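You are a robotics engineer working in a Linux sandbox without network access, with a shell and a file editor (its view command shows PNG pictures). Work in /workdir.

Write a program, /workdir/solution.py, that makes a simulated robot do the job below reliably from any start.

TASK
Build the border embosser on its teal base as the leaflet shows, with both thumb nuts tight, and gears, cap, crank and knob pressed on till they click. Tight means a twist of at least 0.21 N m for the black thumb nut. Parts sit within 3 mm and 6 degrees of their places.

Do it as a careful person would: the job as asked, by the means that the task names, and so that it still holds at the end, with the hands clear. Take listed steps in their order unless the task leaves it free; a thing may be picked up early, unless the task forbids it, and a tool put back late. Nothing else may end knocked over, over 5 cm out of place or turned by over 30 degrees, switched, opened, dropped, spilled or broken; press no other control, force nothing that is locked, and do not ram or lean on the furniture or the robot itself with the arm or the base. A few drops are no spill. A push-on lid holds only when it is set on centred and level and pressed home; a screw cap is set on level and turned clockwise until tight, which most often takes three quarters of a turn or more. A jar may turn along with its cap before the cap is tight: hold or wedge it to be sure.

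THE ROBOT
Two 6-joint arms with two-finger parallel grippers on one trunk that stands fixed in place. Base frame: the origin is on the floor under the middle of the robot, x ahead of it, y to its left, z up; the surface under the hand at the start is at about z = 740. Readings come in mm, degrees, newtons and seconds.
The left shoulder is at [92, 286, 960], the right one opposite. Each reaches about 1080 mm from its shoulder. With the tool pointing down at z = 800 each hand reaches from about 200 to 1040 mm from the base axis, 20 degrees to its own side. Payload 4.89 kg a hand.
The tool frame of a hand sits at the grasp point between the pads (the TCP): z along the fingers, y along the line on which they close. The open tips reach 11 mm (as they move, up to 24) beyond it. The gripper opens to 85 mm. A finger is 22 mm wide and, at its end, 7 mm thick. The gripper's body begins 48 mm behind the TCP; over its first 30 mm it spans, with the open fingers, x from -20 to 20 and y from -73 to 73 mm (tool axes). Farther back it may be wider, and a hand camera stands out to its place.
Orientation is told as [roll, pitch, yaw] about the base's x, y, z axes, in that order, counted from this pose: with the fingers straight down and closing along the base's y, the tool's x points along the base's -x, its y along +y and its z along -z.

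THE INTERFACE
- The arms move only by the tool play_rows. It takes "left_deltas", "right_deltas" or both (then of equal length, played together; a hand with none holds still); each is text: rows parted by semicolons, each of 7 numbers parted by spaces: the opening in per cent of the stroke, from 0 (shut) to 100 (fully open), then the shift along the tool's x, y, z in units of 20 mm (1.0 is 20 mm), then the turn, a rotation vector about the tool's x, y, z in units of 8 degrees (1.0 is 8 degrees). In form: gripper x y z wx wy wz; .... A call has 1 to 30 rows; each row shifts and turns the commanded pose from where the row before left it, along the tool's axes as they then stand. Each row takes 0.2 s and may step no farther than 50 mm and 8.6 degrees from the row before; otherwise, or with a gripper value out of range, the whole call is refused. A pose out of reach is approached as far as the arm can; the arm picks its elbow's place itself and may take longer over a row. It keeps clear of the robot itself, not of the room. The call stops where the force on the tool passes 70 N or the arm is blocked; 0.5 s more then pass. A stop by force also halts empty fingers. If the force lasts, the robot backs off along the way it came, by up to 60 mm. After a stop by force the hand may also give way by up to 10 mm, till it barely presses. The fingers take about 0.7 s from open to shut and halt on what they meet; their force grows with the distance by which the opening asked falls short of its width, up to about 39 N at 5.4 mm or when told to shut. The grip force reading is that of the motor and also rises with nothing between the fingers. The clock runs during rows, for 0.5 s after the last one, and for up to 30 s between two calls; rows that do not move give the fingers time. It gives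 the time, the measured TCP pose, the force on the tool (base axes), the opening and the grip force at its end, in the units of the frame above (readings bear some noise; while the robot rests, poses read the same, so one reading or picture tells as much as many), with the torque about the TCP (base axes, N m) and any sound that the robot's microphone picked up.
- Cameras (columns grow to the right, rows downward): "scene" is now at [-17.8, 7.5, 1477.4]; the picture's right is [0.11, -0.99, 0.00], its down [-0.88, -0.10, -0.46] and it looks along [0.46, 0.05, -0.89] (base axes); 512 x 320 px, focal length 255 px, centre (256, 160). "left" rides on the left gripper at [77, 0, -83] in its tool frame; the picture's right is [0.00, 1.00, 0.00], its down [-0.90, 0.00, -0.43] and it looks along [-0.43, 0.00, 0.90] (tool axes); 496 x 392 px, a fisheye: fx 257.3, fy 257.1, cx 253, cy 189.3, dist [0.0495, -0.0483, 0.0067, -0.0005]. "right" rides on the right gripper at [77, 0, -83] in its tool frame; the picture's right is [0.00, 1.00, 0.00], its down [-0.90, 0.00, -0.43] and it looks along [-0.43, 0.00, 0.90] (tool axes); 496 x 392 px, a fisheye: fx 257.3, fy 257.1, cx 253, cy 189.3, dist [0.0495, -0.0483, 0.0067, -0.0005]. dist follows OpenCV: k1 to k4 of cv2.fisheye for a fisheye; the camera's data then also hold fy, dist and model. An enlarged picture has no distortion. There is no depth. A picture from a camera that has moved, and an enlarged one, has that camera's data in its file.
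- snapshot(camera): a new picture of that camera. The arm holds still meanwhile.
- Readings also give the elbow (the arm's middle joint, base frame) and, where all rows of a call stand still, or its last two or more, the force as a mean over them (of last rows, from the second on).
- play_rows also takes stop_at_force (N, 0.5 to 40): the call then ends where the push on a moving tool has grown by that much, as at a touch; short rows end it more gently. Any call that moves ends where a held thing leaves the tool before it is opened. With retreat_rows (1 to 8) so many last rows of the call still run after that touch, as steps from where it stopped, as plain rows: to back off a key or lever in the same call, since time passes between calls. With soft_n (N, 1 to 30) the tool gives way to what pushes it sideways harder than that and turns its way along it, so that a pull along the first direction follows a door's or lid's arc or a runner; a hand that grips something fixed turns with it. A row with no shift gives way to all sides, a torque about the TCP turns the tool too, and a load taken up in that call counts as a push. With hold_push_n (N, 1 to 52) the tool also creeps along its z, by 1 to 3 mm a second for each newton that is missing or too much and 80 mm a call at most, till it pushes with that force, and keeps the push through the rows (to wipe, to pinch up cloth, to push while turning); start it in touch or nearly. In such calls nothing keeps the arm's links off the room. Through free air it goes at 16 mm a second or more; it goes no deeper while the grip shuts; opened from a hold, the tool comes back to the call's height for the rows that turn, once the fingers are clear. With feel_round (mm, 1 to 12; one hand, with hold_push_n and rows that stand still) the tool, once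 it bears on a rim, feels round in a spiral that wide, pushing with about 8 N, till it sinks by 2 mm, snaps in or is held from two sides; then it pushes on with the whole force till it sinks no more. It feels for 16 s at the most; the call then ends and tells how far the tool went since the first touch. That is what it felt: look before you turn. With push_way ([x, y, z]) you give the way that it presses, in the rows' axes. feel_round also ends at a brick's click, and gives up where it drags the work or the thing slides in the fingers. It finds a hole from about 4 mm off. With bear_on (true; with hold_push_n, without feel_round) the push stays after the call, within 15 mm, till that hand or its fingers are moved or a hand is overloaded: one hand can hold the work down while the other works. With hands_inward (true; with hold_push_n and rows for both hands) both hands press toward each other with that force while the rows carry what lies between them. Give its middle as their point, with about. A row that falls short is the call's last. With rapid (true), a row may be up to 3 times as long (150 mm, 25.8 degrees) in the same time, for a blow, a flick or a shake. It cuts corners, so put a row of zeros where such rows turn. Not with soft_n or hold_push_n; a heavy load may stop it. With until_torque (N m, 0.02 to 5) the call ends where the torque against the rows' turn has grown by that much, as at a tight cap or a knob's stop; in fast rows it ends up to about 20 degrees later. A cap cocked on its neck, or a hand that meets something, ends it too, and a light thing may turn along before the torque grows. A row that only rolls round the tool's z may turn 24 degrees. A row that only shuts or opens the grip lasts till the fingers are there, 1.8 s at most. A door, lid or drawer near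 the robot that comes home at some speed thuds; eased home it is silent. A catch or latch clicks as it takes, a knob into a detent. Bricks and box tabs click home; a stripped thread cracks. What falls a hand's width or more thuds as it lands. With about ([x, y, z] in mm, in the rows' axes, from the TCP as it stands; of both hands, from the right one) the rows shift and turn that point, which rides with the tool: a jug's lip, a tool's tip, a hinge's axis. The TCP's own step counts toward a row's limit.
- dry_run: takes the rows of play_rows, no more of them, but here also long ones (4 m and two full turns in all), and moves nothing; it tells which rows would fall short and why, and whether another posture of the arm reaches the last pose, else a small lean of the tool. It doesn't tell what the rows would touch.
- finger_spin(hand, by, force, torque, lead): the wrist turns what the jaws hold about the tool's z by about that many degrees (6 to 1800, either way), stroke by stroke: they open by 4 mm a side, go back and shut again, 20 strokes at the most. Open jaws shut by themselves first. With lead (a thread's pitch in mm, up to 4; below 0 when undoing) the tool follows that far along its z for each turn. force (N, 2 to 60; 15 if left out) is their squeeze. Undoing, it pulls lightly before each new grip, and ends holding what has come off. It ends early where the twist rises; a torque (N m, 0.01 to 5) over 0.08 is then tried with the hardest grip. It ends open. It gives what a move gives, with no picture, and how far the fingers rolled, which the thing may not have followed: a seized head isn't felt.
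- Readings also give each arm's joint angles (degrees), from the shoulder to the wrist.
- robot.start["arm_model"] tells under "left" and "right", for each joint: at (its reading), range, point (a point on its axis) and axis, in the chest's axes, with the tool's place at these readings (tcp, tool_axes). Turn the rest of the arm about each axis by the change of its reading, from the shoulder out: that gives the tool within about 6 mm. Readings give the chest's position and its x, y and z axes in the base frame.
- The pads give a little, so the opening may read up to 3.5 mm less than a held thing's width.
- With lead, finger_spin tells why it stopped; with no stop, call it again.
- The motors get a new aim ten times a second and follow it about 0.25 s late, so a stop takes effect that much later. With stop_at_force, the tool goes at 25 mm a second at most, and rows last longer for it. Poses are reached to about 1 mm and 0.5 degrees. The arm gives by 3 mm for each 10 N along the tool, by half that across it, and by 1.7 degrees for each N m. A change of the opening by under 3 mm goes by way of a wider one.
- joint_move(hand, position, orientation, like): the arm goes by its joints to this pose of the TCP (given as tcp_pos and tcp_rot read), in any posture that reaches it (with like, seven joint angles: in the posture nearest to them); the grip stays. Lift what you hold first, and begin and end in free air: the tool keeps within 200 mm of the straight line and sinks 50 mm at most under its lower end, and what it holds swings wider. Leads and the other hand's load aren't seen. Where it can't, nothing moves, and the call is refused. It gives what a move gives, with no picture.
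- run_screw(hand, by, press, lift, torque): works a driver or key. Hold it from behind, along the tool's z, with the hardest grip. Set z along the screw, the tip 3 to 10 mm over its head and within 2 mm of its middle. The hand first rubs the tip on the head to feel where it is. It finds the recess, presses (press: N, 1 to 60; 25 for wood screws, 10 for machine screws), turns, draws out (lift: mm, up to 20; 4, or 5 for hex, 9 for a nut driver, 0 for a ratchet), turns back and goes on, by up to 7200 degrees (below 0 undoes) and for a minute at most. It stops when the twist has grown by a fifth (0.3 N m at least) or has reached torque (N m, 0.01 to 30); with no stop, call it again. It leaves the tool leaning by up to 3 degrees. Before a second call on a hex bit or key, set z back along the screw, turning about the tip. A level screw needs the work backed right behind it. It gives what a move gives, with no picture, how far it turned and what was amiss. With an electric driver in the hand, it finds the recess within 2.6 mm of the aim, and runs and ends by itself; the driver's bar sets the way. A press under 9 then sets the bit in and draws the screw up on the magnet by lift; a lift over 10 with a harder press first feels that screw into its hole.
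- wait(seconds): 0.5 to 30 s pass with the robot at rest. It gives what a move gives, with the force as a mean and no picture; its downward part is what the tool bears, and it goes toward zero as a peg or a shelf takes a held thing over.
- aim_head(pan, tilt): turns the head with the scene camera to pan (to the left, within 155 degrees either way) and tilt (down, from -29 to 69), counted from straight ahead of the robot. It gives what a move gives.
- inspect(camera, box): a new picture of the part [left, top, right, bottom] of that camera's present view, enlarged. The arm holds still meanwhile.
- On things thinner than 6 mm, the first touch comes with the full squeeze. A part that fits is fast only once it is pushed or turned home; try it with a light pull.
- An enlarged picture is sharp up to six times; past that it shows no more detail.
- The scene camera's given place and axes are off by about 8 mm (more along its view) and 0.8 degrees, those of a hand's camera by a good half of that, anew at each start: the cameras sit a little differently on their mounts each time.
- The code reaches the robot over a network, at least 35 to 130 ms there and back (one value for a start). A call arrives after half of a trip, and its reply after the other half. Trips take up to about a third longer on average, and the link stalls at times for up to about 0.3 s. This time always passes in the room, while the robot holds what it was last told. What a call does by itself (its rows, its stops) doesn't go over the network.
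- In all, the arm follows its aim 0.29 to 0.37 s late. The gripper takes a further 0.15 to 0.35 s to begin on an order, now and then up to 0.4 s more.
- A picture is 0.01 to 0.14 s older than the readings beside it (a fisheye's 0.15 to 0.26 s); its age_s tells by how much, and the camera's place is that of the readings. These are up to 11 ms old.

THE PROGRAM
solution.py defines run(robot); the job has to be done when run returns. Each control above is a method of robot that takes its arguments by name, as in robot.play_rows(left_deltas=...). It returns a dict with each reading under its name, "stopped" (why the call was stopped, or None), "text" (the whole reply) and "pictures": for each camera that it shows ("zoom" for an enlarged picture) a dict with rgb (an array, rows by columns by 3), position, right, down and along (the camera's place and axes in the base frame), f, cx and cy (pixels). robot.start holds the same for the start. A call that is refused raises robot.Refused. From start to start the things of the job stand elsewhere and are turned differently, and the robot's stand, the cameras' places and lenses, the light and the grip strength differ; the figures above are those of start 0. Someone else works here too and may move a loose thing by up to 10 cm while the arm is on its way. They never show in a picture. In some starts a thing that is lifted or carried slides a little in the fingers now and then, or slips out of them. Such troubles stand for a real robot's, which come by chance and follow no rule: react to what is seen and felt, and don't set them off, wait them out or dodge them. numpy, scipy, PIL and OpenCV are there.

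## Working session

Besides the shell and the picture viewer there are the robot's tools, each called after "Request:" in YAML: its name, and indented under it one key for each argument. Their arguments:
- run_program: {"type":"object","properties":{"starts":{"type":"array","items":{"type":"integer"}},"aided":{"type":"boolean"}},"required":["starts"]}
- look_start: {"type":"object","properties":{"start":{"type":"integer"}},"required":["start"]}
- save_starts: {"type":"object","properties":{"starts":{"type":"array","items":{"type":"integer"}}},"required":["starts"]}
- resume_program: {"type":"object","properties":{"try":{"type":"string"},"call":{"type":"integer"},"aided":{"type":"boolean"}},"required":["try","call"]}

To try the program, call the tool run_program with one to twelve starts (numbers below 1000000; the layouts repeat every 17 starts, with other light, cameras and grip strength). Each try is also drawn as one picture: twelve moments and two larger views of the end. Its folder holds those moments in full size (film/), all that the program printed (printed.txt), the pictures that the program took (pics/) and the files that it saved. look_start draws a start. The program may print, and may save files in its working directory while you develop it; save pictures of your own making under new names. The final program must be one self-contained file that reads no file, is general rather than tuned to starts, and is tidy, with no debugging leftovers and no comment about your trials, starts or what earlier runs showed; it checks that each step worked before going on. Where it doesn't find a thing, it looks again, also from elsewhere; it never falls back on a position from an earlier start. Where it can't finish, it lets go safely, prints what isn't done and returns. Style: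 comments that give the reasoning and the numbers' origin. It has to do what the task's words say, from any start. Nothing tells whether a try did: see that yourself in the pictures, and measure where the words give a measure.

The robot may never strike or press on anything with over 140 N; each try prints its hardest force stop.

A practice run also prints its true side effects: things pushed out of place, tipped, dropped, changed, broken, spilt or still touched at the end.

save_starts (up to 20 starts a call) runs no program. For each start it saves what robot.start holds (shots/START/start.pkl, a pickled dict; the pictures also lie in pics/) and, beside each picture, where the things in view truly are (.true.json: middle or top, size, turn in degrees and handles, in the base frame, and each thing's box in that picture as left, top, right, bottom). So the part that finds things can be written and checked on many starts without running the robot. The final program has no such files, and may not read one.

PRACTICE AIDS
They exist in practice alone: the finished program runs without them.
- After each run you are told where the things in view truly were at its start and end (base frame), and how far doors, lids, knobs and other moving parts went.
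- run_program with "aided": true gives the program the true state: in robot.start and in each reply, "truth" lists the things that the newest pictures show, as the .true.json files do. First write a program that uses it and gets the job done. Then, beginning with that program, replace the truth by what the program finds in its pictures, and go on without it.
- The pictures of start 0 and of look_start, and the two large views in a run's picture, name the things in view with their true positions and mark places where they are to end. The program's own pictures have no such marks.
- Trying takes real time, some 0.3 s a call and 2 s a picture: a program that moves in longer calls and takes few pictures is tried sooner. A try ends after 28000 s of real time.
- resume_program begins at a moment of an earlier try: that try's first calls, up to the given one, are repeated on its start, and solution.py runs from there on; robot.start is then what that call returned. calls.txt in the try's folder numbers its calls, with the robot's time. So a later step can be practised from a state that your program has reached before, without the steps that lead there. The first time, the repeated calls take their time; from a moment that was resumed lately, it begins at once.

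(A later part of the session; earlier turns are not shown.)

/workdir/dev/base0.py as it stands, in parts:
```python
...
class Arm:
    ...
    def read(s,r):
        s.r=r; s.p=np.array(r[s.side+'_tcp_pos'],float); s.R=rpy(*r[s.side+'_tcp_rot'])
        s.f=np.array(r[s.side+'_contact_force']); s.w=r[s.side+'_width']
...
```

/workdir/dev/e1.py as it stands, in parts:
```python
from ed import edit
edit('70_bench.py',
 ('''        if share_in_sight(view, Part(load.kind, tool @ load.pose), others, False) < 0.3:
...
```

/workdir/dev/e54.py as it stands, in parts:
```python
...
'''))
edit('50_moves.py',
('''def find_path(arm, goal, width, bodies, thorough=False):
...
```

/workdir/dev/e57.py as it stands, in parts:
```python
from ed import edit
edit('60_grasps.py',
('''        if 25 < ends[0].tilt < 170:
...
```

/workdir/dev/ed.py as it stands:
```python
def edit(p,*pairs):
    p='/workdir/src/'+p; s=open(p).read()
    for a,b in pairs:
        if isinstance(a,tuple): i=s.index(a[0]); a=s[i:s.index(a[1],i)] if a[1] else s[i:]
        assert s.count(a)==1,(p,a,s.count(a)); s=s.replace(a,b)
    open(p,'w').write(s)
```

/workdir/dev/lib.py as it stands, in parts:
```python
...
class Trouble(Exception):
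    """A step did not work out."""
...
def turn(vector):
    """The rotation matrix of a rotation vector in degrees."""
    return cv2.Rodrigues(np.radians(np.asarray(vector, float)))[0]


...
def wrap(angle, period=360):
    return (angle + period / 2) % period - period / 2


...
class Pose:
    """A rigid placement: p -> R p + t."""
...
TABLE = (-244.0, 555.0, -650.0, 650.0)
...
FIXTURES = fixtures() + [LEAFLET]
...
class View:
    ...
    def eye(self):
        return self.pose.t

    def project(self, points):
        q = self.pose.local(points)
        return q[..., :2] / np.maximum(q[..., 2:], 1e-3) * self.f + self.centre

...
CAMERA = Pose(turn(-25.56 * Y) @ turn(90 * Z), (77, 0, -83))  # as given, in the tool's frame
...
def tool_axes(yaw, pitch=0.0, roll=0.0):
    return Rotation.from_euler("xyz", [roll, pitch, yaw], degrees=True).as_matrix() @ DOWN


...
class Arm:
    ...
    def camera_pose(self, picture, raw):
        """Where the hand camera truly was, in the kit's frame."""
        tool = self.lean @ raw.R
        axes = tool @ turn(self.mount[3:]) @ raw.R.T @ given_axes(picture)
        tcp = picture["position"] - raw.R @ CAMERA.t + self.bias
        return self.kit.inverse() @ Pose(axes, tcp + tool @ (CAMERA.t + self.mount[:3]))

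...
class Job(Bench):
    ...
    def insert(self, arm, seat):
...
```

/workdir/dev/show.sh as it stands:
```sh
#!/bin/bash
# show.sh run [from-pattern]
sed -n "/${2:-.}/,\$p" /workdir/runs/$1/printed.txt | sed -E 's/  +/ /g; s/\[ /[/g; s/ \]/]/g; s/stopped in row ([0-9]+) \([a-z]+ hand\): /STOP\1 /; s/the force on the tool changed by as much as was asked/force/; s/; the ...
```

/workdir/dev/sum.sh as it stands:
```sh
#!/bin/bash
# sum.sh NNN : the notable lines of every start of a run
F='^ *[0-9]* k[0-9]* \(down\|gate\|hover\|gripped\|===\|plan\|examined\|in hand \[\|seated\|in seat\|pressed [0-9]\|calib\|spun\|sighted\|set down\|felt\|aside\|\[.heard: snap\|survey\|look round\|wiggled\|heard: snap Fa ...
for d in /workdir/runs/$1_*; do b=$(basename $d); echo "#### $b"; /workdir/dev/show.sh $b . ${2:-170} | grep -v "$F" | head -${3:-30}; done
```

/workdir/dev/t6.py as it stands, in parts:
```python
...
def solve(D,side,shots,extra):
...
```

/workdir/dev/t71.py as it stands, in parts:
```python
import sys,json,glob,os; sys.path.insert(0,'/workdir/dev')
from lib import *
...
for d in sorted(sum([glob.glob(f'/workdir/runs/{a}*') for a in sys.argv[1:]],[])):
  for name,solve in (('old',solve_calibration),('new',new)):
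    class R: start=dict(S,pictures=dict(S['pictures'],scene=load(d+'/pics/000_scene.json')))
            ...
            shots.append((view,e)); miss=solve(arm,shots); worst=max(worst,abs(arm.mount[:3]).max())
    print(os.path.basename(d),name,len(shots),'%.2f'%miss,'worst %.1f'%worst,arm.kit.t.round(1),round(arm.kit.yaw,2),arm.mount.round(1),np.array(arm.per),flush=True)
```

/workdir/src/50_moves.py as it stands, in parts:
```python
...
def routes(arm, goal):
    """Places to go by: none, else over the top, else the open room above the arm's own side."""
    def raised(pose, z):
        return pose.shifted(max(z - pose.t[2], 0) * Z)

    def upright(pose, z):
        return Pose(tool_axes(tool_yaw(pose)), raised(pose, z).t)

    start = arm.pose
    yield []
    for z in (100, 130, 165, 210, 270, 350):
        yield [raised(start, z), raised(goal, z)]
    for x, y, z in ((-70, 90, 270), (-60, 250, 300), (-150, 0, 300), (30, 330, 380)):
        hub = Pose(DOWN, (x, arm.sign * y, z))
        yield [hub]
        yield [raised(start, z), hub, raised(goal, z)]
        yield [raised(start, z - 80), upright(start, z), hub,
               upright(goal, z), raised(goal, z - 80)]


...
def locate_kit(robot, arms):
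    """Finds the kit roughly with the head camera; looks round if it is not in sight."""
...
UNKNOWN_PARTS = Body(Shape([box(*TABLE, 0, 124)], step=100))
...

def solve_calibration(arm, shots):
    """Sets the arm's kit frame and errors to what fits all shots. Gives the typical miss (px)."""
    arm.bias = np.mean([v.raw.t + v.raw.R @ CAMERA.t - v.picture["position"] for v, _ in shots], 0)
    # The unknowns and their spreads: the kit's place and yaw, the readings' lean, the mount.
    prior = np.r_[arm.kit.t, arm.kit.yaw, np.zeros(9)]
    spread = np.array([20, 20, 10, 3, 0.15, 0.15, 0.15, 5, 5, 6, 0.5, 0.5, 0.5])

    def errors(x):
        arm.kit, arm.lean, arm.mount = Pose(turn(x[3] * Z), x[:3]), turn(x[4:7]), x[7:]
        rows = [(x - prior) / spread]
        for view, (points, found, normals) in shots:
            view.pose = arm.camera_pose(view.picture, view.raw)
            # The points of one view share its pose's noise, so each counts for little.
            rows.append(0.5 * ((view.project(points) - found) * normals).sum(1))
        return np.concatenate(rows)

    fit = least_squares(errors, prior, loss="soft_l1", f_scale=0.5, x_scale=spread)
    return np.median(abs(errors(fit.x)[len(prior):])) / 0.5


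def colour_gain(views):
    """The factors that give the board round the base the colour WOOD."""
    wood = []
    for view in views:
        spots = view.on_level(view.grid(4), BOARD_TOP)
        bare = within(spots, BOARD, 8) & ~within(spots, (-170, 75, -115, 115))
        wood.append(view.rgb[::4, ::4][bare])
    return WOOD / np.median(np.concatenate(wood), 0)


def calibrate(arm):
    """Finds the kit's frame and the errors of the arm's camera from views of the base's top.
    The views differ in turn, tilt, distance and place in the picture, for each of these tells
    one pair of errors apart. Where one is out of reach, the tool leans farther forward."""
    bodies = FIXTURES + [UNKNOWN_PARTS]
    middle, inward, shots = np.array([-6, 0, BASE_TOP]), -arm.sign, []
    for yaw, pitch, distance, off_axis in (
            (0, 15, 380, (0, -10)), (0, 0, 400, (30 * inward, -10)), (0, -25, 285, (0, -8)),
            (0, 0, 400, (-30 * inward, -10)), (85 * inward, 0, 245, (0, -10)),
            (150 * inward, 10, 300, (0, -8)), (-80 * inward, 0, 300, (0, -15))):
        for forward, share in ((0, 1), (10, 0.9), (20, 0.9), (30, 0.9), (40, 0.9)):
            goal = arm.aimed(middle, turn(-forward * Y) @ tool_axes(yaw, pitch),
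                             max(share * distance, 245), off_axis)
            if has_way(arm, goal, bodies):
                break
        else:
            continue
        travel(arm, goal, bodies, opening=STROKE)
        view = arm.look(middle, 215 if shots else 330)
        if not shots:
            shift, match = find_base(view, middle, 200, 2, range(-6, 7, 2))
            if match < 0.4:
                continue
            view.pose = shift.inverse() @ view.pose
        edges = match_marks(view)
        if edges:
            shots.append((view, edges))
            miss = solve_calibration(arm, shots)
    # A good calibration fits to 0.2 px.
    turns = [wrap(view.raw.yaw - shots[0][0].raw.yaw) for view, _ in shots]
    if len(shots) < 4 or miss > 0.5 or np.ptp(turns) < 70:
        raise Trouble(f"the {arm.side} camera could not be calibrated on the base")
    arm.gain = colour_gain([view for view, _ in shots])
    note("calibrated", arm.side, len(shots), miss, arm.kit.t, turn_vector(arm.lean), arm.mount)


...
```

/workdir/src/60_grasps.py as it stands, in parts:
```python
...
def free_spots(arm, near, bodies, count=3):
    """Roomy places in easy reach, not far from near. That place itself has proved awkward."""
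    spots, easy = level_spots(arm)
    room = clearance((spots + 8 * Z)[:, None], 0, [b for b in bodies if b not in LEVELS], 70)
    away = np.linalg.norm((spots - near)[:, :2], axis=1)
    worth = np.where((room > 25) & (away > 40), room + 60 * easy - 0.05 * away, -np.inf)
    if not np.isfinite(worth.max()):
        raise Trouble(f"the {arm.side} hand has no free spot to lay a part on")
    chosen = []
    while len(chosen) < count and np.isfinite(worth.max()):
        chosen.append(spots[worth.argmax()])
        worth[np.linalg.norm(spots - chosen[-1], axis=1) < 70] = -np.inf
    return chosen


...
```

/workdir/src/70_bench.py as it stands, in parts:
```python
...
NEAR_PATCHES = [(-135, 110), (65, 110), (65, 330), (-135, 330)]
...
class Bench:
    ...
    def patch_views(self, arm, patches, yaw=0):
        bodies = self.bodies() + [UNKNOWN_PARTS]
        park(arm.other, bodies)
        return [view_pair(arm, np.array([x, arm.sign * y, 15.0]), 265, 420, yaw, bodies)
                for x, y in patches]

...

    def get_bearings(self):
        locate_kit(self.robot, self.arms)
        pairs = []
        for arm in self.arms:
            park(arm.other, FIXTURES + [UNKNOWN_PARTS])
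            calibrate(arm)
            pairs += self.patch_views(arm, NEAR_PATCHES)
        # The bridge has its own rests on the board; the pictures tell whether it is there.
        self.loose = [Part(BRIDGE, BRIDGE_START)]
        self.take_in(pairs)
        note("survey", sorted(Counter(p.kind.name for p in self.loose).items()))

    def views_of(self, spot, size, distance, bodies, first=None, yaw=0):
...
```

```bash
cd /workdir/dev && cat > /tmp/e.py <<'E'
import sys; sys.path.insert(0,'/workdir/dev')
from ed import edit
edit('50_moves.py',
('''    for z in (100, 130, 165, 210, 270, 350):
''','''    # A load is carried low: if it slips, it then does not bounce far.
    for z in ([70, 85] if arm.load else []) + [100, 130, 165, 210, 270, 350]:
'''),
(('def solve_calibration','def colour_gain'),
'''def solve_calibration(arm, shots):
    """Sets the arm's kit frame and errors to what fits all shots. Gives each one's miss (px)."""
    arm.bias = np.mean([v.raw.t + v.raw.R @ CAMERA.t - v.picture["position"] for v, _ in shots], 0)
    # The unknowns and their spreads: the kit's place and yaw, the readings' lean, the mount.
    prior = np.r_[arm.kit.t, arm.kit.yaw, np.zeros(9)]
    spreads = np.array([20, 20, 10, 3, 0.15, 0.15, 0.15, 5, 5, 6, 0.5, 0.5, 0.5])

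    def misses(x):
        arm.kit, arm.lean, arm.mount = Pose(turn(x[3] * Z), x[:3]), turn(x[4:7]), x[7:]
        for view, (points, found, normals) in shots:
            view.pose = arm.camera_pose(view.picture, view.raw)
            yield ((view.project(points) - found) * normals).sum(1)

    def errors(x):
        # The points of one view share its pose's noise, so each counts for little, and a far-off
        # one for less still. The spreads count in full: till the hand has turned, they alone
        # tell a shift of the mount from one of the kit.
        return np.concatenate([(x - prior) / spreads, *(0.5 * np.arcsinh(m) for m in misses(x))])

    return [np.median(abs(m)) for m in misses(least_squares(errors, prior, x_scale=spreads).x)]


'''),
('''def calibrate(arm):
    """Finds the kit's frame and the errors of the arm's camera from views of the base's top.
    The views differ in turn, tilt, distance and place in the picture, for each of these tells
    one pair of errors apart. Where one is out of reach, the tool leans farther forward."""
    bodies = FIXTURES + [UNKNOWN_PARTS]
''','''def calibrate(arm, twist):
    """Finds the kit's frame and the errors of the arm's camera from views of the base's top, all
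    turned by twist. The views differ in turn, tilt, distance and place in the picture, for each
    of these tells one pair of errors apart. Where one is out of reach, the tool leans forward."""
    arm.lean, arm.mount = np.eye(3), np.zeros(6)
    bodies = FIXTURES + [UNKNOWN_PARTS]
'''),
('''tool_axes(yaw, pitch),
                             max(share''','''tool_axes(yaw + twist, pitch),
                             max(share'''),
('''            miss = solve_calibration(arm, shots)
    # A good calibration fits to 0.2 px.
    turns = [wrap(view.raw.yaw - shots[0][0].raw.yaw) for view, _ in shots]
    if len(shots) < 4 or miss > 0.5 or np.ptp(turns) < 70:
''','''            misses = solve_calibration(arm, shots)
    # A good view fits to 0.2 px. One that disagrees with the rest is left out.
    if len(shots) > 5 and max(misses) > 0.45:
        del shots[np.argmax(misses)]
        misses = solve_calibration(arm, shots)
    turns = [wrap(view.raw.yaw - shots[0][0].raw.yaw) for view, _ in shots]
    if len(shots) < 4 or np.median(misses) > 0.5 or np.ptp(turns) < 70:
'''),
('''len(shots), miss, arm.kit.t''','''len(shots), np.array(misses), arm.kit.t'''))
edit('60_grasps.py',
('''    """Roomy places in easy reach, not far from near. That place itself has proved awkward."""
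''','''    """Roomy places in easy reach, not far from near; that place itself has proved awkward. What
    slips or rolls within 170 mm of the table's edge may go over it."""
'''),
('''    worth = np.where((room > 25) & (away > 40), room + 60 * easy - 0.05 * away, -np.inf)
''','''    risk = np.maximum(TABLE[0] + 170 - spots[:, 0], 0)
    worth = room + 60 * easy - 0.05 * away - 0.3 * risk
    worth[(room <= 25) | (away <= 40)] = -np.inf
'''))
edit('70_bench.py',
('''    def get_bearings(self):
        locate_kit(self.robot, self.arms)
''','''    def get_bearings(self):
        """Surveys the kit; if that fails, again with the hands turned another way."""
        for twist in (0, 15, -15):
            try:
                return self.survey(twist)
            except Trouble as trouble:
                print(f"survey: {trouble}")
        raise Trouble("the kit could not be surveyed")

    def survey(self, twist):
        locate_kit(self.robot, self.arms)
'''),
('''            calibrate(arm)
            pairs += self.patch_views(arm, NEAR_PATCHES)
''','''            calibrate(arm, twist)
            pairs += self.patch_views(arm, NEAR_PATCHES, twist)
'''))
E
python /tmp/e.py; cd /workdir; ./build.sh dev/r1.py; python - <<'E'
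s=open('/workdir/dev/t71.py').read()
s=s.replace("for name,solve in (('old',solve_calibration),('new',new)):","for name,solve in (('src',solve_calibration),):")
s=s.replace("    print(os.path.basename(d),name,len(shots),'%.2f'%miss,","    if len(shots)>5 and max(miss)>0.45: print('drop',np.array(miss)); del shots[np.argmax(miss)]; miss=solve(arm,shots)\n    print(os.path.basename(d),name,len(shots),np.array(miss),")
open('/workdir/dev/t71.py','w').write(s)
E
export OMP_NUM_THREADS=1; python dev/t71.py 028 024 > tmp/a.txt & python dev/t71.py 023 022 > tmp/b.txt; wait; cat tmp/a.txt tmp/b.txt | sed 's/  */ /g'
```

```text
024_start110 src 7 [0.16 0.2 0.2 0.19 0.12 0.16 0.21] worst 6.4 [528.2 80.4 740.2] 0.05 [ 6.4 3.3 -0. 0. -0.6 -0.2] []
024_start111 src 7 [0.16 0.21 0.19 0.14 0.19 0.13 0.16] worst 3.9 [527.3 -19.4 740. ] -0.0 [-2.7 3.9 -3.6 0.4 -0.2 0.1] []
024_start112 src 7 [0.18 0.22 0.19 0.22 0.16 0.17 0.14] worst 6.8 [776.8 30.8 741. ] 0.04 [-1.1 0.2 6.4 0.3 0.1 -0.2] []
024_start113 src 7 [0.14 0.17 0.17 0.18 0.16 0.25 0.16] worst 8.8 [427.4 -70.1 740.4] 0.06 [-3.9 -0.9 8.4 -0.2 0.2 -0.1] []
024_start114 src 7 [0.13 0.22 0.21 0.19 0.14 0.2 0.21] worst 5.2 [427.9 80.6 740.3] 0.04 [-3.6 -3.2 4.8 -0.3 -0.2 -0.4] []
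024_start115 src 7 [0.17 0.14 0.18 0.16 0.16 0.19 0.22] worst 4.4 [427.1 -19.4 740.8] 0.04 [-2.5 -1.3 3.7 -0. -0.4 0.5] []
024_start116 src 7 [0.22 0.19 0.25 0.19 0.17 0.19 0.15] worst 4.7 [526.2 -19.6 740.4] 0.0 [ 4.5 2.2 -2.8 0.1 -0.1 -0.2] []
024_start119 src 7 [0.13 0.21 0.09 0.15 0.16 0.2 0.18] worst 4.3 [427.6 80.4 740.5] -0.0 [ 4.2 0.1 -0.9 0.3 -0.4 -0.1] []
028_start124 src 7 [0.14 0.15 0.15 0.21 0.18 0.18 0.25] worst 6.6 [426.6 -19.4 739.9] 0.03 [-6.3 0.1 6. -0.2 0.3 -0.2] []
028_start125 src 7 [0.23 0.2 0.18 0.17 0.2 0.14 0.17] worst 4.8 [477.5 -69.1 740.1] 0.02 [-2.3 -2.6 4.3 0. -0. -0.2] []
028_start126 src 7 [0.34 0.21 0.28 0.22 0.18 0.17 0.25] worst 4.1 [476.6 30.3 741.3] -0.01 [-2.7 3.7 1. 0.5 0.2 0.3] []
028_start127 src 7 [0.18 0.15 0.19 0.11 0.18 0.21 0.26] worst 5.5 [527.8 80.1 741. ] -0.03 [-3.4 -1.9 4.2 -0.4 0.2 0.3] []
drop [0.79 0.34 0.25 0.42 0.19 0.21 0.22]
028_start128 src 6 [0.22 0.26 0.18 0.19 0.22 0.25] worst 6.6 [526.8 -19.5 740.8] -0.13 [ 0.7 -2.4 4.2 -0.2 -0.3 0.4] []
028_start129 src 7 [0.17 0.24 0.26 0.16 0.19 0.15 0.12] worst 8.8 [777.8 31.3 740.3] 0.08 [-2. 0.3 8.1 0.5 -0.2 -0.1] []
028_start132 src 7 [0.17 0.15 0.18 0.1 0.13 0.13 0.18] worst 5.6 [426.9 -20.6 740.7] 0.03 [-4.7 -1.9 5. 0.2 0.1 -0.5] []
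028_start133 src 7 [0.15 0.17 0.13 0.14 0.13 0.17 0.21] worst 3.7 [527.5 -20.5 740.1] 0.01 [ 1.4 -0.4 -3.7 -0.3 -0. 0. ] []
022_start100 src 7 [0.19 0.18 0.16 0.15 0.1 0.19 0.23] worst 3.9 [426.2 79.4 740.5] 0.07 [-0.7 -0.6 3.1 0.1 0.2 -0.2] []
022_start82 src 7 [0.18 0.19 0.16 0.16 0.16 0.1 0.16] worst 1.8 [527.1 -19.7 740.3] 0.03 [-1.8 0.4 -0.1 -0. 0.1 0.4] []
022_start86 src 7 [0.17 0.14 0.21 0.11 0.18 0.14 0.16] worst 1.9 [527.4 -18.8 740. ] 0.03 [-0.2 1.6 1.1 0.1 0.1 0.4] []
022_start89 src 7 [0.18 0.13 0.15 0.19 0.2 0.15 0.25] worst 5.0 [726.3 -19.5 739.9] 0.05 [-0.1 -4. 4.8 0.1 -0.2 0.5] []
022_start94 src 7 [0.16 0.14 0.12 0.11 0.16 0.26 0.18] worst 8.3 [527.4 -19.1 740.7] 0.0 [-0.3 1.9 8.2 0.2 -0.1 0. ] []
022_start98 src 7 [0.12 0.1 0.2 0.15 0.15 0.09 0.17] worst 5.1 [427. -19.2 740.4] 0.05 [-1.4 -0.8 4.4 -0.2 0.1 -0.1] []
023_start102 src 7 [0.13 0.14 0.22 0.2 0.16 0.22 0.1 ] worst 3.6 [426.9 79.7 740.9] 0.01 [ 2.7 3.4 -1.3 0.5 0.1 0.3] []
023_start103 src 7 [0.42 0.19 0.15 0.17 0.17 0.15 0.17] worst 4.9 [526.6 -20.5 740.9] -0.02 [ 3. -2. -1.9 -0.2 -0.1 0.3] []
023_start104 src 7 [0.16 0.17 0.18 0.13 0.18 0.25 0.22] worst 12.0 [527.1 -20.1 740.8] 0.04 [-3.4 1.5 12. 0.1 0.2 0.4] []
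023_start105 src 7 [0.18 0.16 0.16 0.2 0.12 0.15 0.18] worst 1.8 [476.6 79.7 740.1] 0.02 [-0.2 0.4 -0.3 -0.2 -0.2 0.2] []
023_start106 src 7 [0.13 0.22 0.13 0.17 0.15 0.14 0.16] worst 5.6 [726.4 -19.2 740. ] 0.06 [ 3.4 -5.6 3.8 -0. -0. -0.2] []
023_start107 src 7 [0.17 0.13 0.15 0.2 0.24 0.13 0.09] worst 5.3 [428.2 -20. 740.3] 0.08 [ 4.5 1.1 -5.2 -0.6 0.1 -0.1] []
023_start108 src 7 [0.25 0.18 0.23 0.19 0.21 0.17 0.15] worst 7.3 [476.8 -70.2 741. ] 0.05 [-0.7 -3.1 6.4 0.1 0.2 -0.1] []
023_start109 src 7 [0.1 0.17 0.16 0.15 0.2 0.14 0.16] worst 2.8 [476.9 30.4 739.9] -0.03 [-2.5 -1.6 1.2 -0.2 -0.4 -0. ] []
```

```bash
cd /workdir && export OMP_NUM_THREADS=1; (timeout 550 python dev/t20.py 17 18 20 22 23 25 26 2>&1 > tmp/a.txt) & (timeout 550 python dev/t20.py 19 24 28 29 31 32 33 2>&1 > tmp/b.txt); wait; for f in tmp/a.txt tmp/b.txt; do awk '{n=gsub(/ASIDE/,""); s=gsub(/STUCK/,""); u=gsub(/NUDGE/,""); print $1,$2,"aside",n,"stuck",s,"nudge",u}' $f; done
```

```text
17 54s aside 3 stuck 0 nudge 0
18 27s aside 0 stuck 0 nudge 0
20 35s aside 3 stuck 0 nudge 0
22 45s aside 5 stuck 0 nudge 0
23 35s aside 2 stuck 0 nudge 0
25 35s aside 3 stuck 0 nudge 0
26 37s aside 2 stuck 0 nudge 0
19 48s aside 1 stuck 0 nudge 0
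24 37s aside 4 stuck 0 nudge 0
28 42s aside 7 stuck 0 nudge 0
29 37s aside 5 stuck 0 nudge 0
31 37s aside 5 stuck 0 nudge 0
32 42s aside 3 stuck 0 nudge 0
33 33s aside 2 stuck 0 nudge 0
```

Request:
run_program:
  starts: [128,134,135,136,137,138,139,140]

```text
start 128: the program ran to its end; ended at 1613 s after 830 calls; force stops 0; side effects: none; picture: runs/030_start128/film.png
truly, at the start (base frame, mm): bronze bush middle [297.0, -167.0, 747.0], turned 30.0 degrees; bronze bush middle [590.0, -290.0, 758.0], turned 176.0 degrees; bronze bush middle [350.0, -6.0, 758.0], turned 6.0 degrees; bronze bush middle [467.0, -221.0, 758.0], turned 146.0 degrees; brass pattern roller middle [328.0, 258.0, 795.0], turned 66.0 degrees; black pressure roller middle [614.0, 59.0, 791.0], turned 80.0 degrees; white strip guide middle [430.0, 188.0, 775.0], turned 94.0 degrees; spacer tube middle [627.0, 151.0, 758.0], turned -141.0 degrees; white strip guide middle [435.0, -301.0, 775.0], turned -42.0 degrees; spacer tube middle [631.0, -260.0, 749.0], turned 88.0 degrees; teal bridge plate middle [397.0, -20.0, 764.0], turned -90.0 degrees; black thumb nut middle [321.0, 182.0, 749.0], turned 12.0 degrees; black thumb nut middle [511.0, 133.0, 760.0], turned -121.0 degrees; orange gear middle [317.0, 48.0, 748.0], turned -125.0 degrees; yellow gear middle [538.0, 351.0, 748.0], turned -106.0 degrees; black spindle cap middle [444.0, 276.0, 757.0], turned 100.0 degrees
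truly, at the end (base frame, mm): bronze bush middle [527.0, -4.0, 765.0], turned 42.0 degrees; bronze bush middle [528.0, -36.0, 827.0], turned -119.0 degrees; bronze bush middle [527.0, -37.0, 765.0], turned 71.0 degrees; bronze bush middle [528.0, -4.0, 827.0], turned 177.0 degrees; brass pattern roller middle [527.0, -4.0, 814.0], turned 35.0 degrees; black pressure roller middle [527.0, -37.0, 810.0], turned 7.0 degrees; white strip guide middle [560.0, -20.0, 782.0], turned 90.0 degrees; spacer tube middle [528.0, 50.0, 793.0], turned -79.0 degrees; white strip guide middle [494.0, -20.0, 782.0], turned -90.0 degrees; spacer tube middle [527.0, -90.0, 793.0], turned 71.0 degrees; teal bridge plate middle [528.0, -20.0, 824.0], turned -90.0 degrees; black thumb nut middle [527.0, 50.0, 838.0], turned -72.0 degrees; black thumb nut middle [527.0, -90.0, 838.0], turned -165.0 degrees; orange gear middle [527.0, -4.0, 844.0], turned -162.0 degrees; yellow gear middle [527.0, -37.0, 844.0], turned 173.0 degrees; black spindle cap middle [527.0, -37.0, 858.0], turned 70.0 degrees

start 134: the program ran to its end; ended at 1788 s after 815 calls; force stops 0; side effects: none; picture: runs/030_start134/film.png
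truly, at the start (base frame, mm): bronze bush middle [362.0, -126.0, 758.0], turned 20.0 degrees; bronze bush middle [509.0, 117.0, 748.0], turned -91.0 degrees; bronze bush middle [468.0, -225.0, 758.0], turned 150.0 degrees; brass pattern roller middle [412.0, 444.0, 795.0], turned 128.0 degrees; black pressure roller middle [252.0, -304.0, 755.0], turned 4.0 degrees; white strip guide middle [291.0, 448.0, 764.0], turned 159.0 degrees; spacer tube middle [411.0, 316.0, 777.0], turned -62.0 degrees; white strip guide middle [264.0, -88.0, 775.0], turned 12.0 degrees; spacer tube middle [266.0, -120.0, 777.0], turned -174.0 degrees; teal bridge plate middle [297.0, 80.0, 764.0], turned -90.0 degrees; black thumb nut middle [266.0, 313.0, 760.0], turned 70.0 degrees; black thumb nut middle [415.0, -256.0, 749.0], turned -69.0 degrees; orange gear middle [223.0, 135.0, 748.0], turned 51.0 degrees; yellow gear middle [387.0, 218.0, 759.0], turned 93.0 degrees; black spindle cap middle [273.0, 390.0, 757.0], turned -32.0 degrees; silver crank middle [488.0, -162.0, 766.0], turned -104.0 degrees
truly, at the end (base frame, mm): bronze bush middle [426.0, 96.0, 765.0], turned 43.0 degrees; bronze bush middle [427.0, 64.0, 827.0], turned -131.0 degrees; bronze bush middle [426.0, 96.0, 827.0], turned -98.0 degrees; brass pattern roller middle [426.0, 96.0, 814.0], turned 68.0 degrees; black pressure roller middle [427.0, 64.0, 810.0], turned 119.0 degrees; white strip guide middle [393.0, 80.0, 782.0], turned 90.0 degrees; spacer tube middle [426.0, 11.0, 793.0], turned -108.0 degrees; white strip guide middle [459.0, 80.0, 782.0], turned -90.0 degrees; spacer tube middle [427.0, 150.0, 793.0], turned -132.0 degrees; teal bridge plate middle [426.0, 80.0, 824.0], turned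 -90.0 degrees; black thumb nut middle [426.0, 10.0, 838.0], turned -24.0 degrees; black thumb nut middle [426.0, 150.0, 838.0], turned -162.0 degrees; orange gear middle [426.0, 96.0, 844.0], turned 4.0 degrees; yellow gear middle [427.0, 64.0, 844.0], turned 33.0 degrees; black spindle cap middle [427.0, 64.0, 858.0], turned -95.0 degrees; silver crank middle [427.0, 72.0, 872.0], turned -89.0 degrees

start 135: the program ran to its end; ended at 1966 s after 1042 calls; force stops 1, the hardest at 70 N; side effects: none; picture: runs/030_start135/film.png
truly, at the start (base frame, mm): bronze bush middle [372.0, 248.0, 758.0], turned -5.0 degrees; bronze bush middle [468.0, -220.0, 758.0], turned -54.0 degrees; bronze bush middle [281.0, 184.0, 747.0], turned 116.0 degrees; bronze bush middle [304.0, -283.0, 758.0], turned 137.0 degrees; brass pattern roller middle [492.0, 257.0, 806.0], turned 97.0 degrees; black pressure roller middle [403.0, -172.0, 802.0], turned -34.0 degrees; white strip guide middle [349.0, 197.0, 775.0], turned -134.0 degrees; spacer tube middle [400.0, 118.0, 777.0], turned 68.0 degrees; white strip guide middle [330.0, -172.0, 775.0], turned 162.0 degrees; spacer tube middle [381.0, -277.0, 777.0], turned -78.0 degrees; teal bridge plate middle [347.0, -20.0, 764.0], turned -90.0 degrees; black thumb nut middle [455.0, 328.0, 749.0], turned -2.0 degrees; black thumb nut middle [262.0, 74.0, 749.0], turned -43.0 degrees; orange gear middle [255.0, 13.0, 748.0], turned 127.0 degrees; yellow gear middle [362.0, 290.0, 759.0], turned -93.0 degrees; black spindle cap middle [545.0, 117.0, 757.0], turned -127.0 degrees
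truly, at the end (base frame, mm): bronze bush middle [476.0, -36.0, 765.0], turned -17.0 degrees; bronze bush middle [476.0, -4.0, 765.0], turned -13.0 degrees; bronze bush middle [476.0, -4.0, 827.0], turned 141.0 degrees; brass pattern roller middle [477.0, -4.0, 814.0], turned 66.0 degrees; black pressure roller middle [477.0, -36.0, 810.0], turned 24.0 degrees; white strip guide middle [444.0, -20.0, 782.0], turned -89.0 degrees; spacer tube middle [477.0, -90.0, 793.0], turned 54.0 degrees; white strip guide middle [509.0, -20.0, 782.0], turned -90.0 degrees; spacer tube middle [476.0, 50.0, 793.0], turned -3.0 degrees; teal bridge plate middle [476.0, -20.0, 824.0], turned -90.0 degrees; black thumb nut middle [477.0, -90.0, 838.0], turned -171.0 degrees; black thumb nut middle [476.0, 50.0, 838.0], turned -99.0 degrees; orange gear middle [477.0, -4.0, 844.0], turned 127.0 degrees; yellow gear middle [477.0, -36.0, 844.0], turned 179.0 degrees; black spindle cap middle [477.0, -36.0, 858.0], turned -135.0 degrees; silver crank middle [477.0, -29.0, 872.0], turned -90.0 degrees

start 136: the program ran to its end; ended at 1770 s after 880 calls; force stops 0; side effects: none; picture: runs/030_start136/film.png
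truly, at the start (base frame, mm): bronze bush middle [507.0, 404.0, 748.0], turned 169.0 degrees; bronze bush middle [251.0, -59.0, 758.0], turned -64.0 degrees; bronze bush middle [211.0, 59.0, 747.0], turned -14.0 degrees; bronze bush middle [197.0, -159.0, 747.0], turned -166.0 degrees; brass pattern roller middle [366.0, 415.0, 795.0], turned -118.0 degrees; black pressure roller middle [531.0, 166.0, 755.0], turned 4.0 degrees; white strip guide middle [436.0, 450.0, 764.0], turned -95.0 degrees; spacer tube middle [516.0, 295.0, 766.0], turned -156.0 degrees; white strip guide middle [397.0, -75.0, 775.0], turned 91.0 degrees; spacer tube middle [251.0, 47.0, 777.0], turned -71.0 degrees; teal bridge plate middle [297.0, 80.0, 764.0], turned -90.0 degrees; black thumb nut middle [206.0, 345.0, 749.0], turned -80.0 degrees; black thumb nut middle [514.0, -98.0, 754.0], turned 76.0 degrees; orange gear middle [428.0, -225.0, 759.0], turned -94.0 degrees; yellow gear middle [258.0, 232.0, 759.0], turned 15.0 degrees; black spindle cap middle [208.0, 182.0, 746.0], turned 63.0 degrees
truly, at the end (base frame, mm): bronze bush middle [427.0, 96.0, 765.0], turned 98.0 degrees; bronze bush middle [427.0, 64.0, 765.0], turned -19.0 degrees; brass pattern roller middle [427.0, 97.0, 814.0], turned -179.0 degrees; black pressure roller middle [427.0, 64.0, 810.0], turned 175.0 degrees; white strip guide middle [460.0, 80.0, 782.0], turned -90.0 degrees; spacer tube middle [426.0, 150.0, 793.0], turned 160.0 degrees; white strip guide middle [394.0, 80.0, 782.0], turned 90.0 degrees; spacer tube middle [427.0, 10.0, 793.0], turned -87.0 degrees; teal bridge plate middle [427.0, 80.0, 824.0], turned -90.0 degrees; black thumb nut middle [426.0, 150.0, 838.0], turned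 -151.0 degrees; black thumb nut middle [427.0, 10.0, 838.0], turned -9.0 degrees; orange gear middle [427.0, 97.0, 844.0], turned -57.0 degrees; yellow gear middle [427.0, 64.0, 844.0], turned -22.0 degrees; black spindle cap middle [427.0, 64.0, 858.0], turned 93.0 degrees; silver crank middle [426.0, 72.0, 872.0], turned -91.0 degrees; red crank knob middle [426.0, 46.0, 894.0], turned -47.0 degrees

start 137: the program ran to its end; ended at 1579 s after 828 calls; force stops 0; side effects: none; picture: runs/030_start137/film.png
truly, at the start (base frame, mm): bronze bush middle [321.0, 59.0, 747.0], turned 120.0 degrees; bronze bush middle [605.0, -373.0, 747.0], turned -179.0 degrees; bronze bush middle [491.0, 96.0, 758.0], turned -90.0 degrees; bronze bush middle [509.0, -347.0, 748.0], turned -96.0 degrees; brass pattern roller middle [321.0, 278.0, 795.0], turned -16.0 degrees; black pressure roller middle [417.0, -333.0, 802.0], turned -12.0 degrees; white strip guide middle [613.0, 329.0, 764.0], turned -61.0 degrees; spacer tube middle [296.0, 214.0, 766.0], turned 25.0 degrees; white strip guide middle [511.0, -304.0, 775.0], turned -174.0 degrees; spacer tube middle [621.0, 24.0, 766.0], turned -80.0 degrees; teal bridge plate middle [397.0, -20.0, 764.0], turned -90.0 degrees; black thumb nut middle [378.0, 319.0, 749.0], turned -169.0 degrees; black thumb nut middle [343.0, -317.0, 760.0], turned -58.0 degrees; orange gear middle [304.0, 8.0, 748.0], turned 11.0 degrees; yellow gear middle [506.0, 234.0, 759.0], turned 174.0 degrees; black spindle cap middle [505.0, 357.0, 746.0], turned 70.0 degrees
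truly, at the end (base frame, mm): bronze bush middle [527.0, -4.0, 827.0], turned 85.0 degrees; bronze bush middle [527.0, -4.0, 765.0], turned -99.0 degrees; bronze bush middle [527.0, -36.0, 765.0], turned -115.0 degrees; brass pattern roller middle [527.0, -4.0, 814.0], turned -48.0 degrees; black pressure roller middle [527.0, -36.0, 810.0], turned 80.0 degrees; white strip guide middle [560.0, -20.0, 782.0], turned -90.0 degrees; spacer tube middle [527.0, -90.0, 793.0], turned -7.0 degrees; white strip guide middle [494.0, -20.0, 782.0], turned -90.0 degrees; spacer tube middle [527.0, 50.0, 793.0], turned -112.0 degrees; teal bridge plate middle [527.0, -21.0, 824.0], turned -90.0 degrees; black thumb nut middle [527.0, -90.0, 838.0], turned 24.0 degrees; black thumb nut middle [527.0, 50.0, 838.0], turned -70.0 degrees; orange gear middle [527.0, -4.0, 844.0], turned 7.0 degrees; yellow gear middle [527.0, -36.0, 844.0], turned 96.0 degrees; black spindle cap middle [527.0, -36.0, 858.0], turned 25.0 degrees; silver crank middle [527.0, -29.0, 872.0], turned -89.0 degrees

start 138: the program ran to its end; ended at 1536 s after 774 calls; force stops 0; side effects: none; picture: runs/030_start138/film.png
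truly, at the start (base frame, mm): bronze bush middle [628.0, 303.0, 747.0], turned -36.0 degrees; bronze bush middle [406.0, -359.0, 747.0], turned -178.0 degrees; bronze bush middle [397.0, 118.0, 758.0], turned -177.0 degrees; bronze bush middle [616.0, -174.0, 747.0], turned -24.0 degrees; brass pattern roller middle [469.0, 330.0, 795.0], turned -137.0 degrees; black pressure roller middle [326.0, 20.0, 791.0], turned -21.0 degrees; white strip guide middle [306.0, 130.0, 764.0], turned 121.0 degrees; spacer tube middle [393.0, 171.0, 777.0], turned -168.0 degrees; white strip guide middle [585.0, -262.0, 775.0], turned -56.0 degrees; spacer tube middle [564.0, -372.0, 749.0], turned 174.0 degrees; teal bridge plate middle [397.0, -20.0, 764.0], turned -90.0 degrees; black thumb nut middle [380.0, 223.0, 760.0], turned -38.0 degrees; black thumb nut middle [659.0, -299.0, 749.0], turned 29.0 degrees; orange gear middle [317.0, -56.0, 748.0], turned -20.0 degrees; yellow gear middle [508.0, 176.0, 759.0], turned 104.0 degrees; black spindle cap middle [306.0, 233.0, 746.0], turned -47.0 degrees
truly, at the end (base frame, mm): bronze bush middle [527.0, -3.0, 765.0], turned -111.0 degrees; bronze bush middle [527.0, -3.0, 827.0], turned 145.0 degrees; bronze bush middle [527.0, -36.0, 765.0], turned 68.0 degrees; brass pattern roller middle [527.0, -3.0, 814.0], turned 177.0 degrees; black pressure roller middle [528.0, -36.0, 810.0], turned -43.0 degrees; white strip guide middle [560.0, -19.0, 782.0], turned 90.0 degrees; spacer tube middle [527.0, 51.0, 793.0], turned 164.0 degrees; white strip guide middle [494.0, -20.0, 782.0], turned -90.0 degrees; spacer tube middle [527.0, -90.0, 793.0], turned -169.0 degrees; teal bridge plate middle [527.0, -19.0, 824.0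], turned -90.0 degrees; black thumb nut middle [527.0, -90.0, 838.0], turned -77.0 degrees; black thumb nut middle [527.0, 50.0, 838.0], turned -40.0 degrees; orange gear middle [527.0, -3.0, 844.0], turned 7.0 degrees; yellow gear middle [528.0, -36.0, 844.0], turned 48.0 degrees; black spindle cap middle [528.0, -36.0, 858.0], turned -106.0 degrees; silver crank middle [527.0, -28.0, 872.0], turned -90.0 degrees

start 139: the program ran to its end; ended at 2333 s after 1032 calls; force stops 0; side effects: none; picture: runs/030_start139/film.png
truly, at the start (base frame, mm): bronze bush middle [549.0, 341.0, 758.0], turned 81.0 degrees; bronze bush middle [467.0, -278.0, 747.0], turned -93.0 degrees; bronze bush middle [282.0, 280.0, 750.0], turned 116.0 degrees; bronze bush middle [350.0, -215.0, 758.0], turned -73.0 degrees; brass pattern roller middle [561.0, 278.0, 795.0], turned 41.0 degrees; black pressure roller middle [451.0, -134.0, 802.0], turned -116.0 degrees; white strip guide middle [340.0, 446.0, 764.0], turned -156.0 degrees; spacer tube middle [386.0, 398.0, 777.0], turned -156.0 degrees; white strip guide middle [261.0, 20.0, 764.0], turned 30.0 degrees; spacer tube middle [460.0, -39.0, 777.0], turned 177.0 degrees; teal bridge plate middle [347.0, 80.0, 764.0], turned -90.0 degrees; black thumb nut middle [342.0, -107.0, 760.0], turned -148.0 degrees; black thumb nut middle [562.0, 45.0, 751.0], turned -102.0 degrees; orange gear middle [261.0, -51.0, 748.0], turned 7.0 degrees; yellow gear middle [271.0, 370.0, 748.0], turned -38.0 degrees; black spindle cap middle [250.0, 210.0, 746.0], turned 43.0 degrees
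truly, at the end (base frame, mm): bronze bush middle [476.0, 64.0, 765.0], turned 34.0 degrees; bronze bush middle [476.0, 96.0, 765.0], turned -21.0 degrees; bronze bush middle [477.0, 63.0, 827.0], turned -79.0 degrees; bronze bush middle [477.0, 95.0, 827.0], turned 65.0 degrees; brass pattern roller middle [477.0, 96.0, 814.0], turned 9.0 degrees; black pressure roller middle [477.0, 64.0, 810.0], turned -58.0 degrees; white strip guide middle [443.0, 79.0, 782.0], turned -90.0 degrees; spacer tube middle [476.0, 9.0, 793.0], turned 131.0 degrees; white strip guide middle [509.0, 80.0, 782.0], turned 90.0 degrees; spacer tube middle [476.0, 150.0, 793.0], turned 160.0 degrees; teal bridge plate middle [476.0, 79.0, 824.0], turned -90.0 degrees; black thumb nut middle [476.0, 150.0, 838.0], turned 144.0 degrees; black thumb nut middle [476.0, 10.0, 838.0], turned -130.0 degrees; orange gear middle [477.0, 96.0, 844.0], turned 21.0 degrees; yellow gear middle [477.0, 64.0, 844.0], turned -100.0 degrees; black spindle cap middle [477.0, 64.0, 858.0], turned 13.0 degrees

start 140: the program ran to its end; ended at 1962 s after 994 calls; force stops 0; side effects: none; picture: runs/030_start140/film.png
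truly, at the start (base frame, mm): bronze bush middle [643.0, 314.0, 747.0], turned 129.0 degrees; bronze bush middle [811.0, -371.0, 747.0], turned -18.0 degrees; bronze bush middle [594.0, 338.0, 747.0], turned 61.0 degrees; bronze bush middle [657.0, -243.0, 758.0], turned 38.0 degrees; brass pattern roller middle [509.0, 241.0, 795.0], turned 113.0 degrees; black pressure roller middle [592.0, -240.0, 802.0], turned -30.0 degrees; white strip guide middle [836.0, 219.0, 764.0], turned 61.0 degrees; spacer tube middle [719.0, 316.0, 766.0], turned 151.0 degrees; white strip guide middle [716.0, -242.0, 775.0], turned 88.0 degrees; spacer tube middle [529.0, -141.0, 766.0], turned 0.0 degrees; teal bridge plate middle [597.0, -20.0, 764.0], turned -90.0 degrees; black thumb nut middle [507.0, -31.0, 749.0], turned 8.0 degrees; black thumb nut middle [797.0, -194.0, 760.0], turned -88.0 degrees; orange gear middle [836.0, -286.0, 748.0], turned 28.0 degrees; yellow gear middle [515.0, 310.0, 748.0], turned -147.0 degrees; black spindle cap middle [853.0, 259.0, 746.0], turned -29.0 degrees
truly, at the end (base frame, mm): bronze bush middle [727.0, -4.0, 827.0], turned -169.0 degrees; bronze bush middle [727.0, -4.0, 765.0], turned 45.0 degrees; bronze bush middle [727.0, -36.0, 827.0], turned -24.0 degrees; bronze bush middle [727.0, -36.0, 765.0], turned 121.0 degrees; brass pattern roller middle [727.0, -4.0, 814.0], turned 86.0 degrees; black pressure roller middle [727.0, -36.0, 810.0], turned 51.0 degrees; white strip guide middle [760.0, -20.0, 782.0], turned 89.0 degrees; spacer tube middle [727.0, 50.0, 793.0], turned 105.0 degrees; white strip guide middle [694.0, -20.0, 782.0], turned 90.0 degrees; spacer tube middle [727.0, -90.0, 793.0], turned 45.0 degrees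; teal bridge plate middle [727.0, -20.0, 824.0], turned -90.0 degrees; black thumb nut middle [727.0, 50.0, 838.0], turned -26.0 degrees; black thumb nut middle [727.0, -90.0, 838.0], turned -142.0 degrees; orange gear middle [727.0, -4.0, 844.0], turned 79.0 degrees; yellow gear middle [727.0, -36.0, 844.0], turned 158.0 degrees; black spindle cap middle [727.0, -36.0, 858.0], turned -58.0 degrees
```

```bash
cd /workdir && dev/sum.sh 030 200 40
```

```text
#### 030_start128
 919 k39 in hand SLID [1.48 -0.27 -1.4] 9.08 0.87 0.82 18.2
 2150 k115 crank off [1.64 0.9 1.21]
 2165 k115 FINAL thumb nut [0.5 -0.4 -0.1] 0.89 | thumb nut [0.2 -0.2 0.] 0.89 | orange gear [0.6 -0.2 -0.2] 0.82 | yellow gear [0.5 -0.5 -0.6] 0.76 | cap [0.4 -0.5 -1.1] 0.85 | crank [0.5 -0.1 -0.4] 
The embosser is built.
#### 030_start134
 572 k11 in hand hidden
 637 k15 in hand SLID [-0.13 0.15 8.71] 0.24 0.89 0.96 29.7
 1033 k41 in hand SLID [-0.75 0.2 2.81] 0.7 0.9 0.99 7.7
 2425 k117 crank off [0.04 1.03 1.21]
 2436 k117 FINAL thumb nut [-0.4 0.4 -0.2] 0.88 | thumb nut [-1. 0.2 -0.] 0.88 | orange gear [-0.6 0.3 -0.3] 0.84 | yellow gear [-0.1 0.1 -0.3] 0.75 | cap [0.2 0.2 -0.8] 0.87 | crank [-0.8 -0. -0.6] 0
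The embosser is built.
#### 030_start135
 STOP 418 play_rows {} STOP1 the force on the tool passed its limit at 70 N (the readings are from after the stop) (rebased)
left bush in the bridge: the fingers missed the bush
 1207 k60 marks 117 123
 1207 k60 base [0.49 0.07 -0.] -0.02
 1214 k62 fallen []
 STOP 503 play_rows {} STOP1 the held thing left the tool (rebased)
right bush in the bridge: the fingers missed the bush
 1345 k72 marks 119 123
 1345 k72 base [0.32 0.13 -0.] 0.0
 1350 k74 fallen []
right bush in the bridge: the fingers missed the bush
 1392 k77 marks 119 123
 1392 k77 base [0.55 0.07 -0.] 0.0
 1397 k79 fallen []
right bush in the bridge: the fingers missed the bush
 1440 k82 marks 119 124
 1440 k82 base [0.34 0.05 -0.] -0.02
 1445 k84 fallen []
 2183 k116 short [0.17 0.31 -8.3] STOP13 force
crank: the fingers did not get down to the crank
 2202 k117 marks 121 123
 2202 k117 base [-0.01 0.11 -0.] 0.22
 2207 k119 fallen []
 2273 k125 in hand SLID [-0.68 0.09 2.03] 3.36 0.86 0.98 67.0
 STOP 916 play_rows {} STOP12 the held thing left the tool (rebased)
crank: the right hand did not get there: STOP12 the held thing left the tool (rebased)
 2293 k127 marks 121 125
 2293 k127 base [-0.28 0.03 -0.] 0.22
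 2297 k129 fallen []
 2429 k142 crank off [0.37 0.26 0.85]
 2439 k142 FINAL thumb nut [-0.7 -0.1 -0.7] 0.82 | thumb nut [-0.3 0.3 -0.6] 0.86 | orange gear [-0.5 0.3 -0.6] 0.79 | yellow gear [-0.2 0.6 -1.] 0.64 | cap [0.1 0.3 -1.5] 0.77 | crank [-0.6 0.3 -0.7]
The embosser is built.
#### 030_start136
 547 k11 in hand hidden
 939 k37 in hand SLID [-5.22 -0.03 4.59] -0.04 0.7 0.91 7.5
 1702 k90 in hand SLID [-1.26 0.04 3.16] -0.24 0.81 0.93 27.5
 1709 k91 in hand SLID [-2.21 -0.43 -1.08] -29.8 0.53 0.99 26.8
right thumb nut: the thumb nut has slid too far in the fingers
 1739 k94 marks 119 125
 1739 k94 base [-0.13 0.35 -0.] 0.25
 1744 k96 fallen []
 2271 k123 crank off [0.19 0.29 0.12]
 2282 k123 FINAL thumb nut [-0.9 -0.4 -1.] 0.82 | thumb nut [-0.5 -0.3 -1.3] 0.87 | orange gear [-0.5 0.6 -1.1] 0.84 | yellow gear [-0.3 0. -1.4] 0.73 | cap [-0.1 -0.2 -1.7] 0.86 | crank [-0.4 0.3 -1.
The embosser is built.
#### 030_start137
 770 k29 in hand SLID [0.06 0.8 -2.51] 0.24 0.89 0.26 7.6
 1820 k87 in hand SLID [-0.02 0.48 2.2] 0.1 0.84 0.58 17.2
 2028 k106 in hand SLID [-5.98 0.68 5.67] -24.83 0.73 0.69 21.2
knob: the knob has slid too far in the fingers
 2035 k107 in hand SLID [-3.37 0.39 7.64] -0.05 0.59 0.89 21.2
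 2063 k110 marks 122 127
 2063 k110 base [0.25 -0.15 -0.] -0.05
 2067 k112 fallen []
 2108 k117 crank off [0.45 0.23 0.92]
 2118 k117 FINAL thumb nut [-0.3 -0.3 0.4] 0.88 | thumb nut [-0.4 -0.2 -0.4] 0.87 | orange gear [-0.9 -0.3 0.1] 0.84 | yellow gear [-0.6 -0.6 -0.4] 0.78 | cap [-0.1 -0.9 -0.3] 0.93 | crank [-0.9 -0.2 
The embosser is built.
#### 030_start138
 2064 k107 crank off [0.14 0.59 0.2]
 2075 k107 FINAL thumb nut [-0.2 -0.2 0.4] 0.86 | thumb nut [-0.5 -0.1 -0.4] 0.81 | orange gear [-0.3 0.8 -0.4] 0.84 | yellow gear [0.1 -0.2 -1.1] 0.77 | cap [0.6 -0.5 -0.6] 0.87 | crank [-0.3 0.6 -0.
The embosser is built.
#### 030_start139
left bush in the base: the fingers missed the bush
 459 k4 marks 321 321
 459 k4 base [-0.14 0.28 -0.] -0.02
 464 k6 fallen []
 765 k27 in hand SLID [0.1 -0.37 4.63] -0.12 0.87 0.81 12.1
 STOP 489 play_rows {} STOP15 the held thing left the tool (rebased)
left bush in the bridge: the right hand did not get there: STOP15 the held thing left the tool (rebased)
 1232 k67 marks 126 127
 1232 k67 base [0.13 0.01 -0.] -0.02
 1239 k69 fallen []
 1800 k102 in hand SLID [-1.49 -0.14 2.09] -0.12 0.91 0.99 27.1
 STOP 748 finger_spin {'hand': 'right', 'by': 1800, 'lead': np.float64(1.25), 'torque': 0.3} the grip shut on nothing
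 STOP 749 finger_spin {'hand': 'right', 'by': 1800, 'lead': np.float64(1.25), 'torque': 0.3} the jaws are shut, and hold nothing
 STOP 759 finger_spin {'hand': 'right', 'by': -1800, 'lead': np.float64(-1.25)} the jaws are shut, and hold nothing
 STOP 760 finger_spin {'hand': 'right', 'by': -1800, 'lead': np.float64(-1.25)} the jaws are shut, and hold nothing
 STOP 761 finger_spin {'hand': 'right', 'by': -1800, 'lead': np.float64(-1.25)} the jaws are shut, and hold nothing
 STOP 762 finger_spin {'hand': 'right', 'by': -1800, 'lead': np.float64(-1.25)} the jaws are shut, and hold nothing
 STOP 763 finger_spin {'hand': 'right', 'by': -1800, 'lead': np.float64(-1.25)} the jaws are shut, and hold nothing
right thumb nut: the thumb nut has left the grip
 2068 k106 marks 126 129
 2068 k106 base [-0.64 -0.37 -0.] 0.02
 2072 k108 fallen [(array([-0.26, -69.89, 98.29]), 1, np.float64(0.91), 172)]
 2074 k108 retrieve (True, np.float64(1.5607647398062072))
 STOP 805 finger_spin {'hand': 'right', 'by': -1800, 'lead': np.float64(-1.25)} it has come off its thread and is still held
 2910 k138 crank off [0.02 0.73 0.6]
 2921 k138 FINAL thumb nut [-1.1 -0.6 -0.7] 0.87 | thumb nut [-1. -0.5 -0.4] 0.84 | orange gear [-0.6 -0.3 -0.5] 0.84 | yellow gear [-0.8 -0.1 -0.4] 0.76 | cap [-0.6 -0.1 -1.3] 0.85 | crank [-0.6 -0.1
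The embosser is built.
#### 030_start140
 STOP 150 play_rows {} STOP13 the held thing left the tool (rebased)
right bush in the base: the left hand did not get there: STOP13 the held thing left the tool (rebased)
 544 k11 marks 278 283
 544 k11 base [-0.06 0.07 -0.] 0.03
 555 k13 fallen []
 STOP 487 play_rows {} STOP13 the held thing left the tool (rebased)
left bush in the bridge: the left hand did not get there: STOP13 the held thing left the tool (rebased)
 1259 k68 marks 125 125
 1259 k68 base [0.36 -0.08 -0.] -0.03
 1267 k70 fallen []
yellow gear: the fingers missed the yellow gear
 2164 k117 marks 126 127
 2164 k117 base [0.25 -0.06 -0.] -0.11
 2170 k119 fallen []
 2390 k137 crank off [0.17 0.6 0.52]
 2402 k137 FINAL thumb nut [-0.1 -0.8 0.6] 0.80 | thumb nut [-0.1 -0.1 0.2] 0.80 | orange gear [0.2 -0.1 0.5] 0.76 | yellow gear [0.5 -0.4 0.2] 0.59 | cap [0.4 -0.4 -0.2] 0.81 | crank [-0.3 0.3 -0.1] 
The embosser is built.
```

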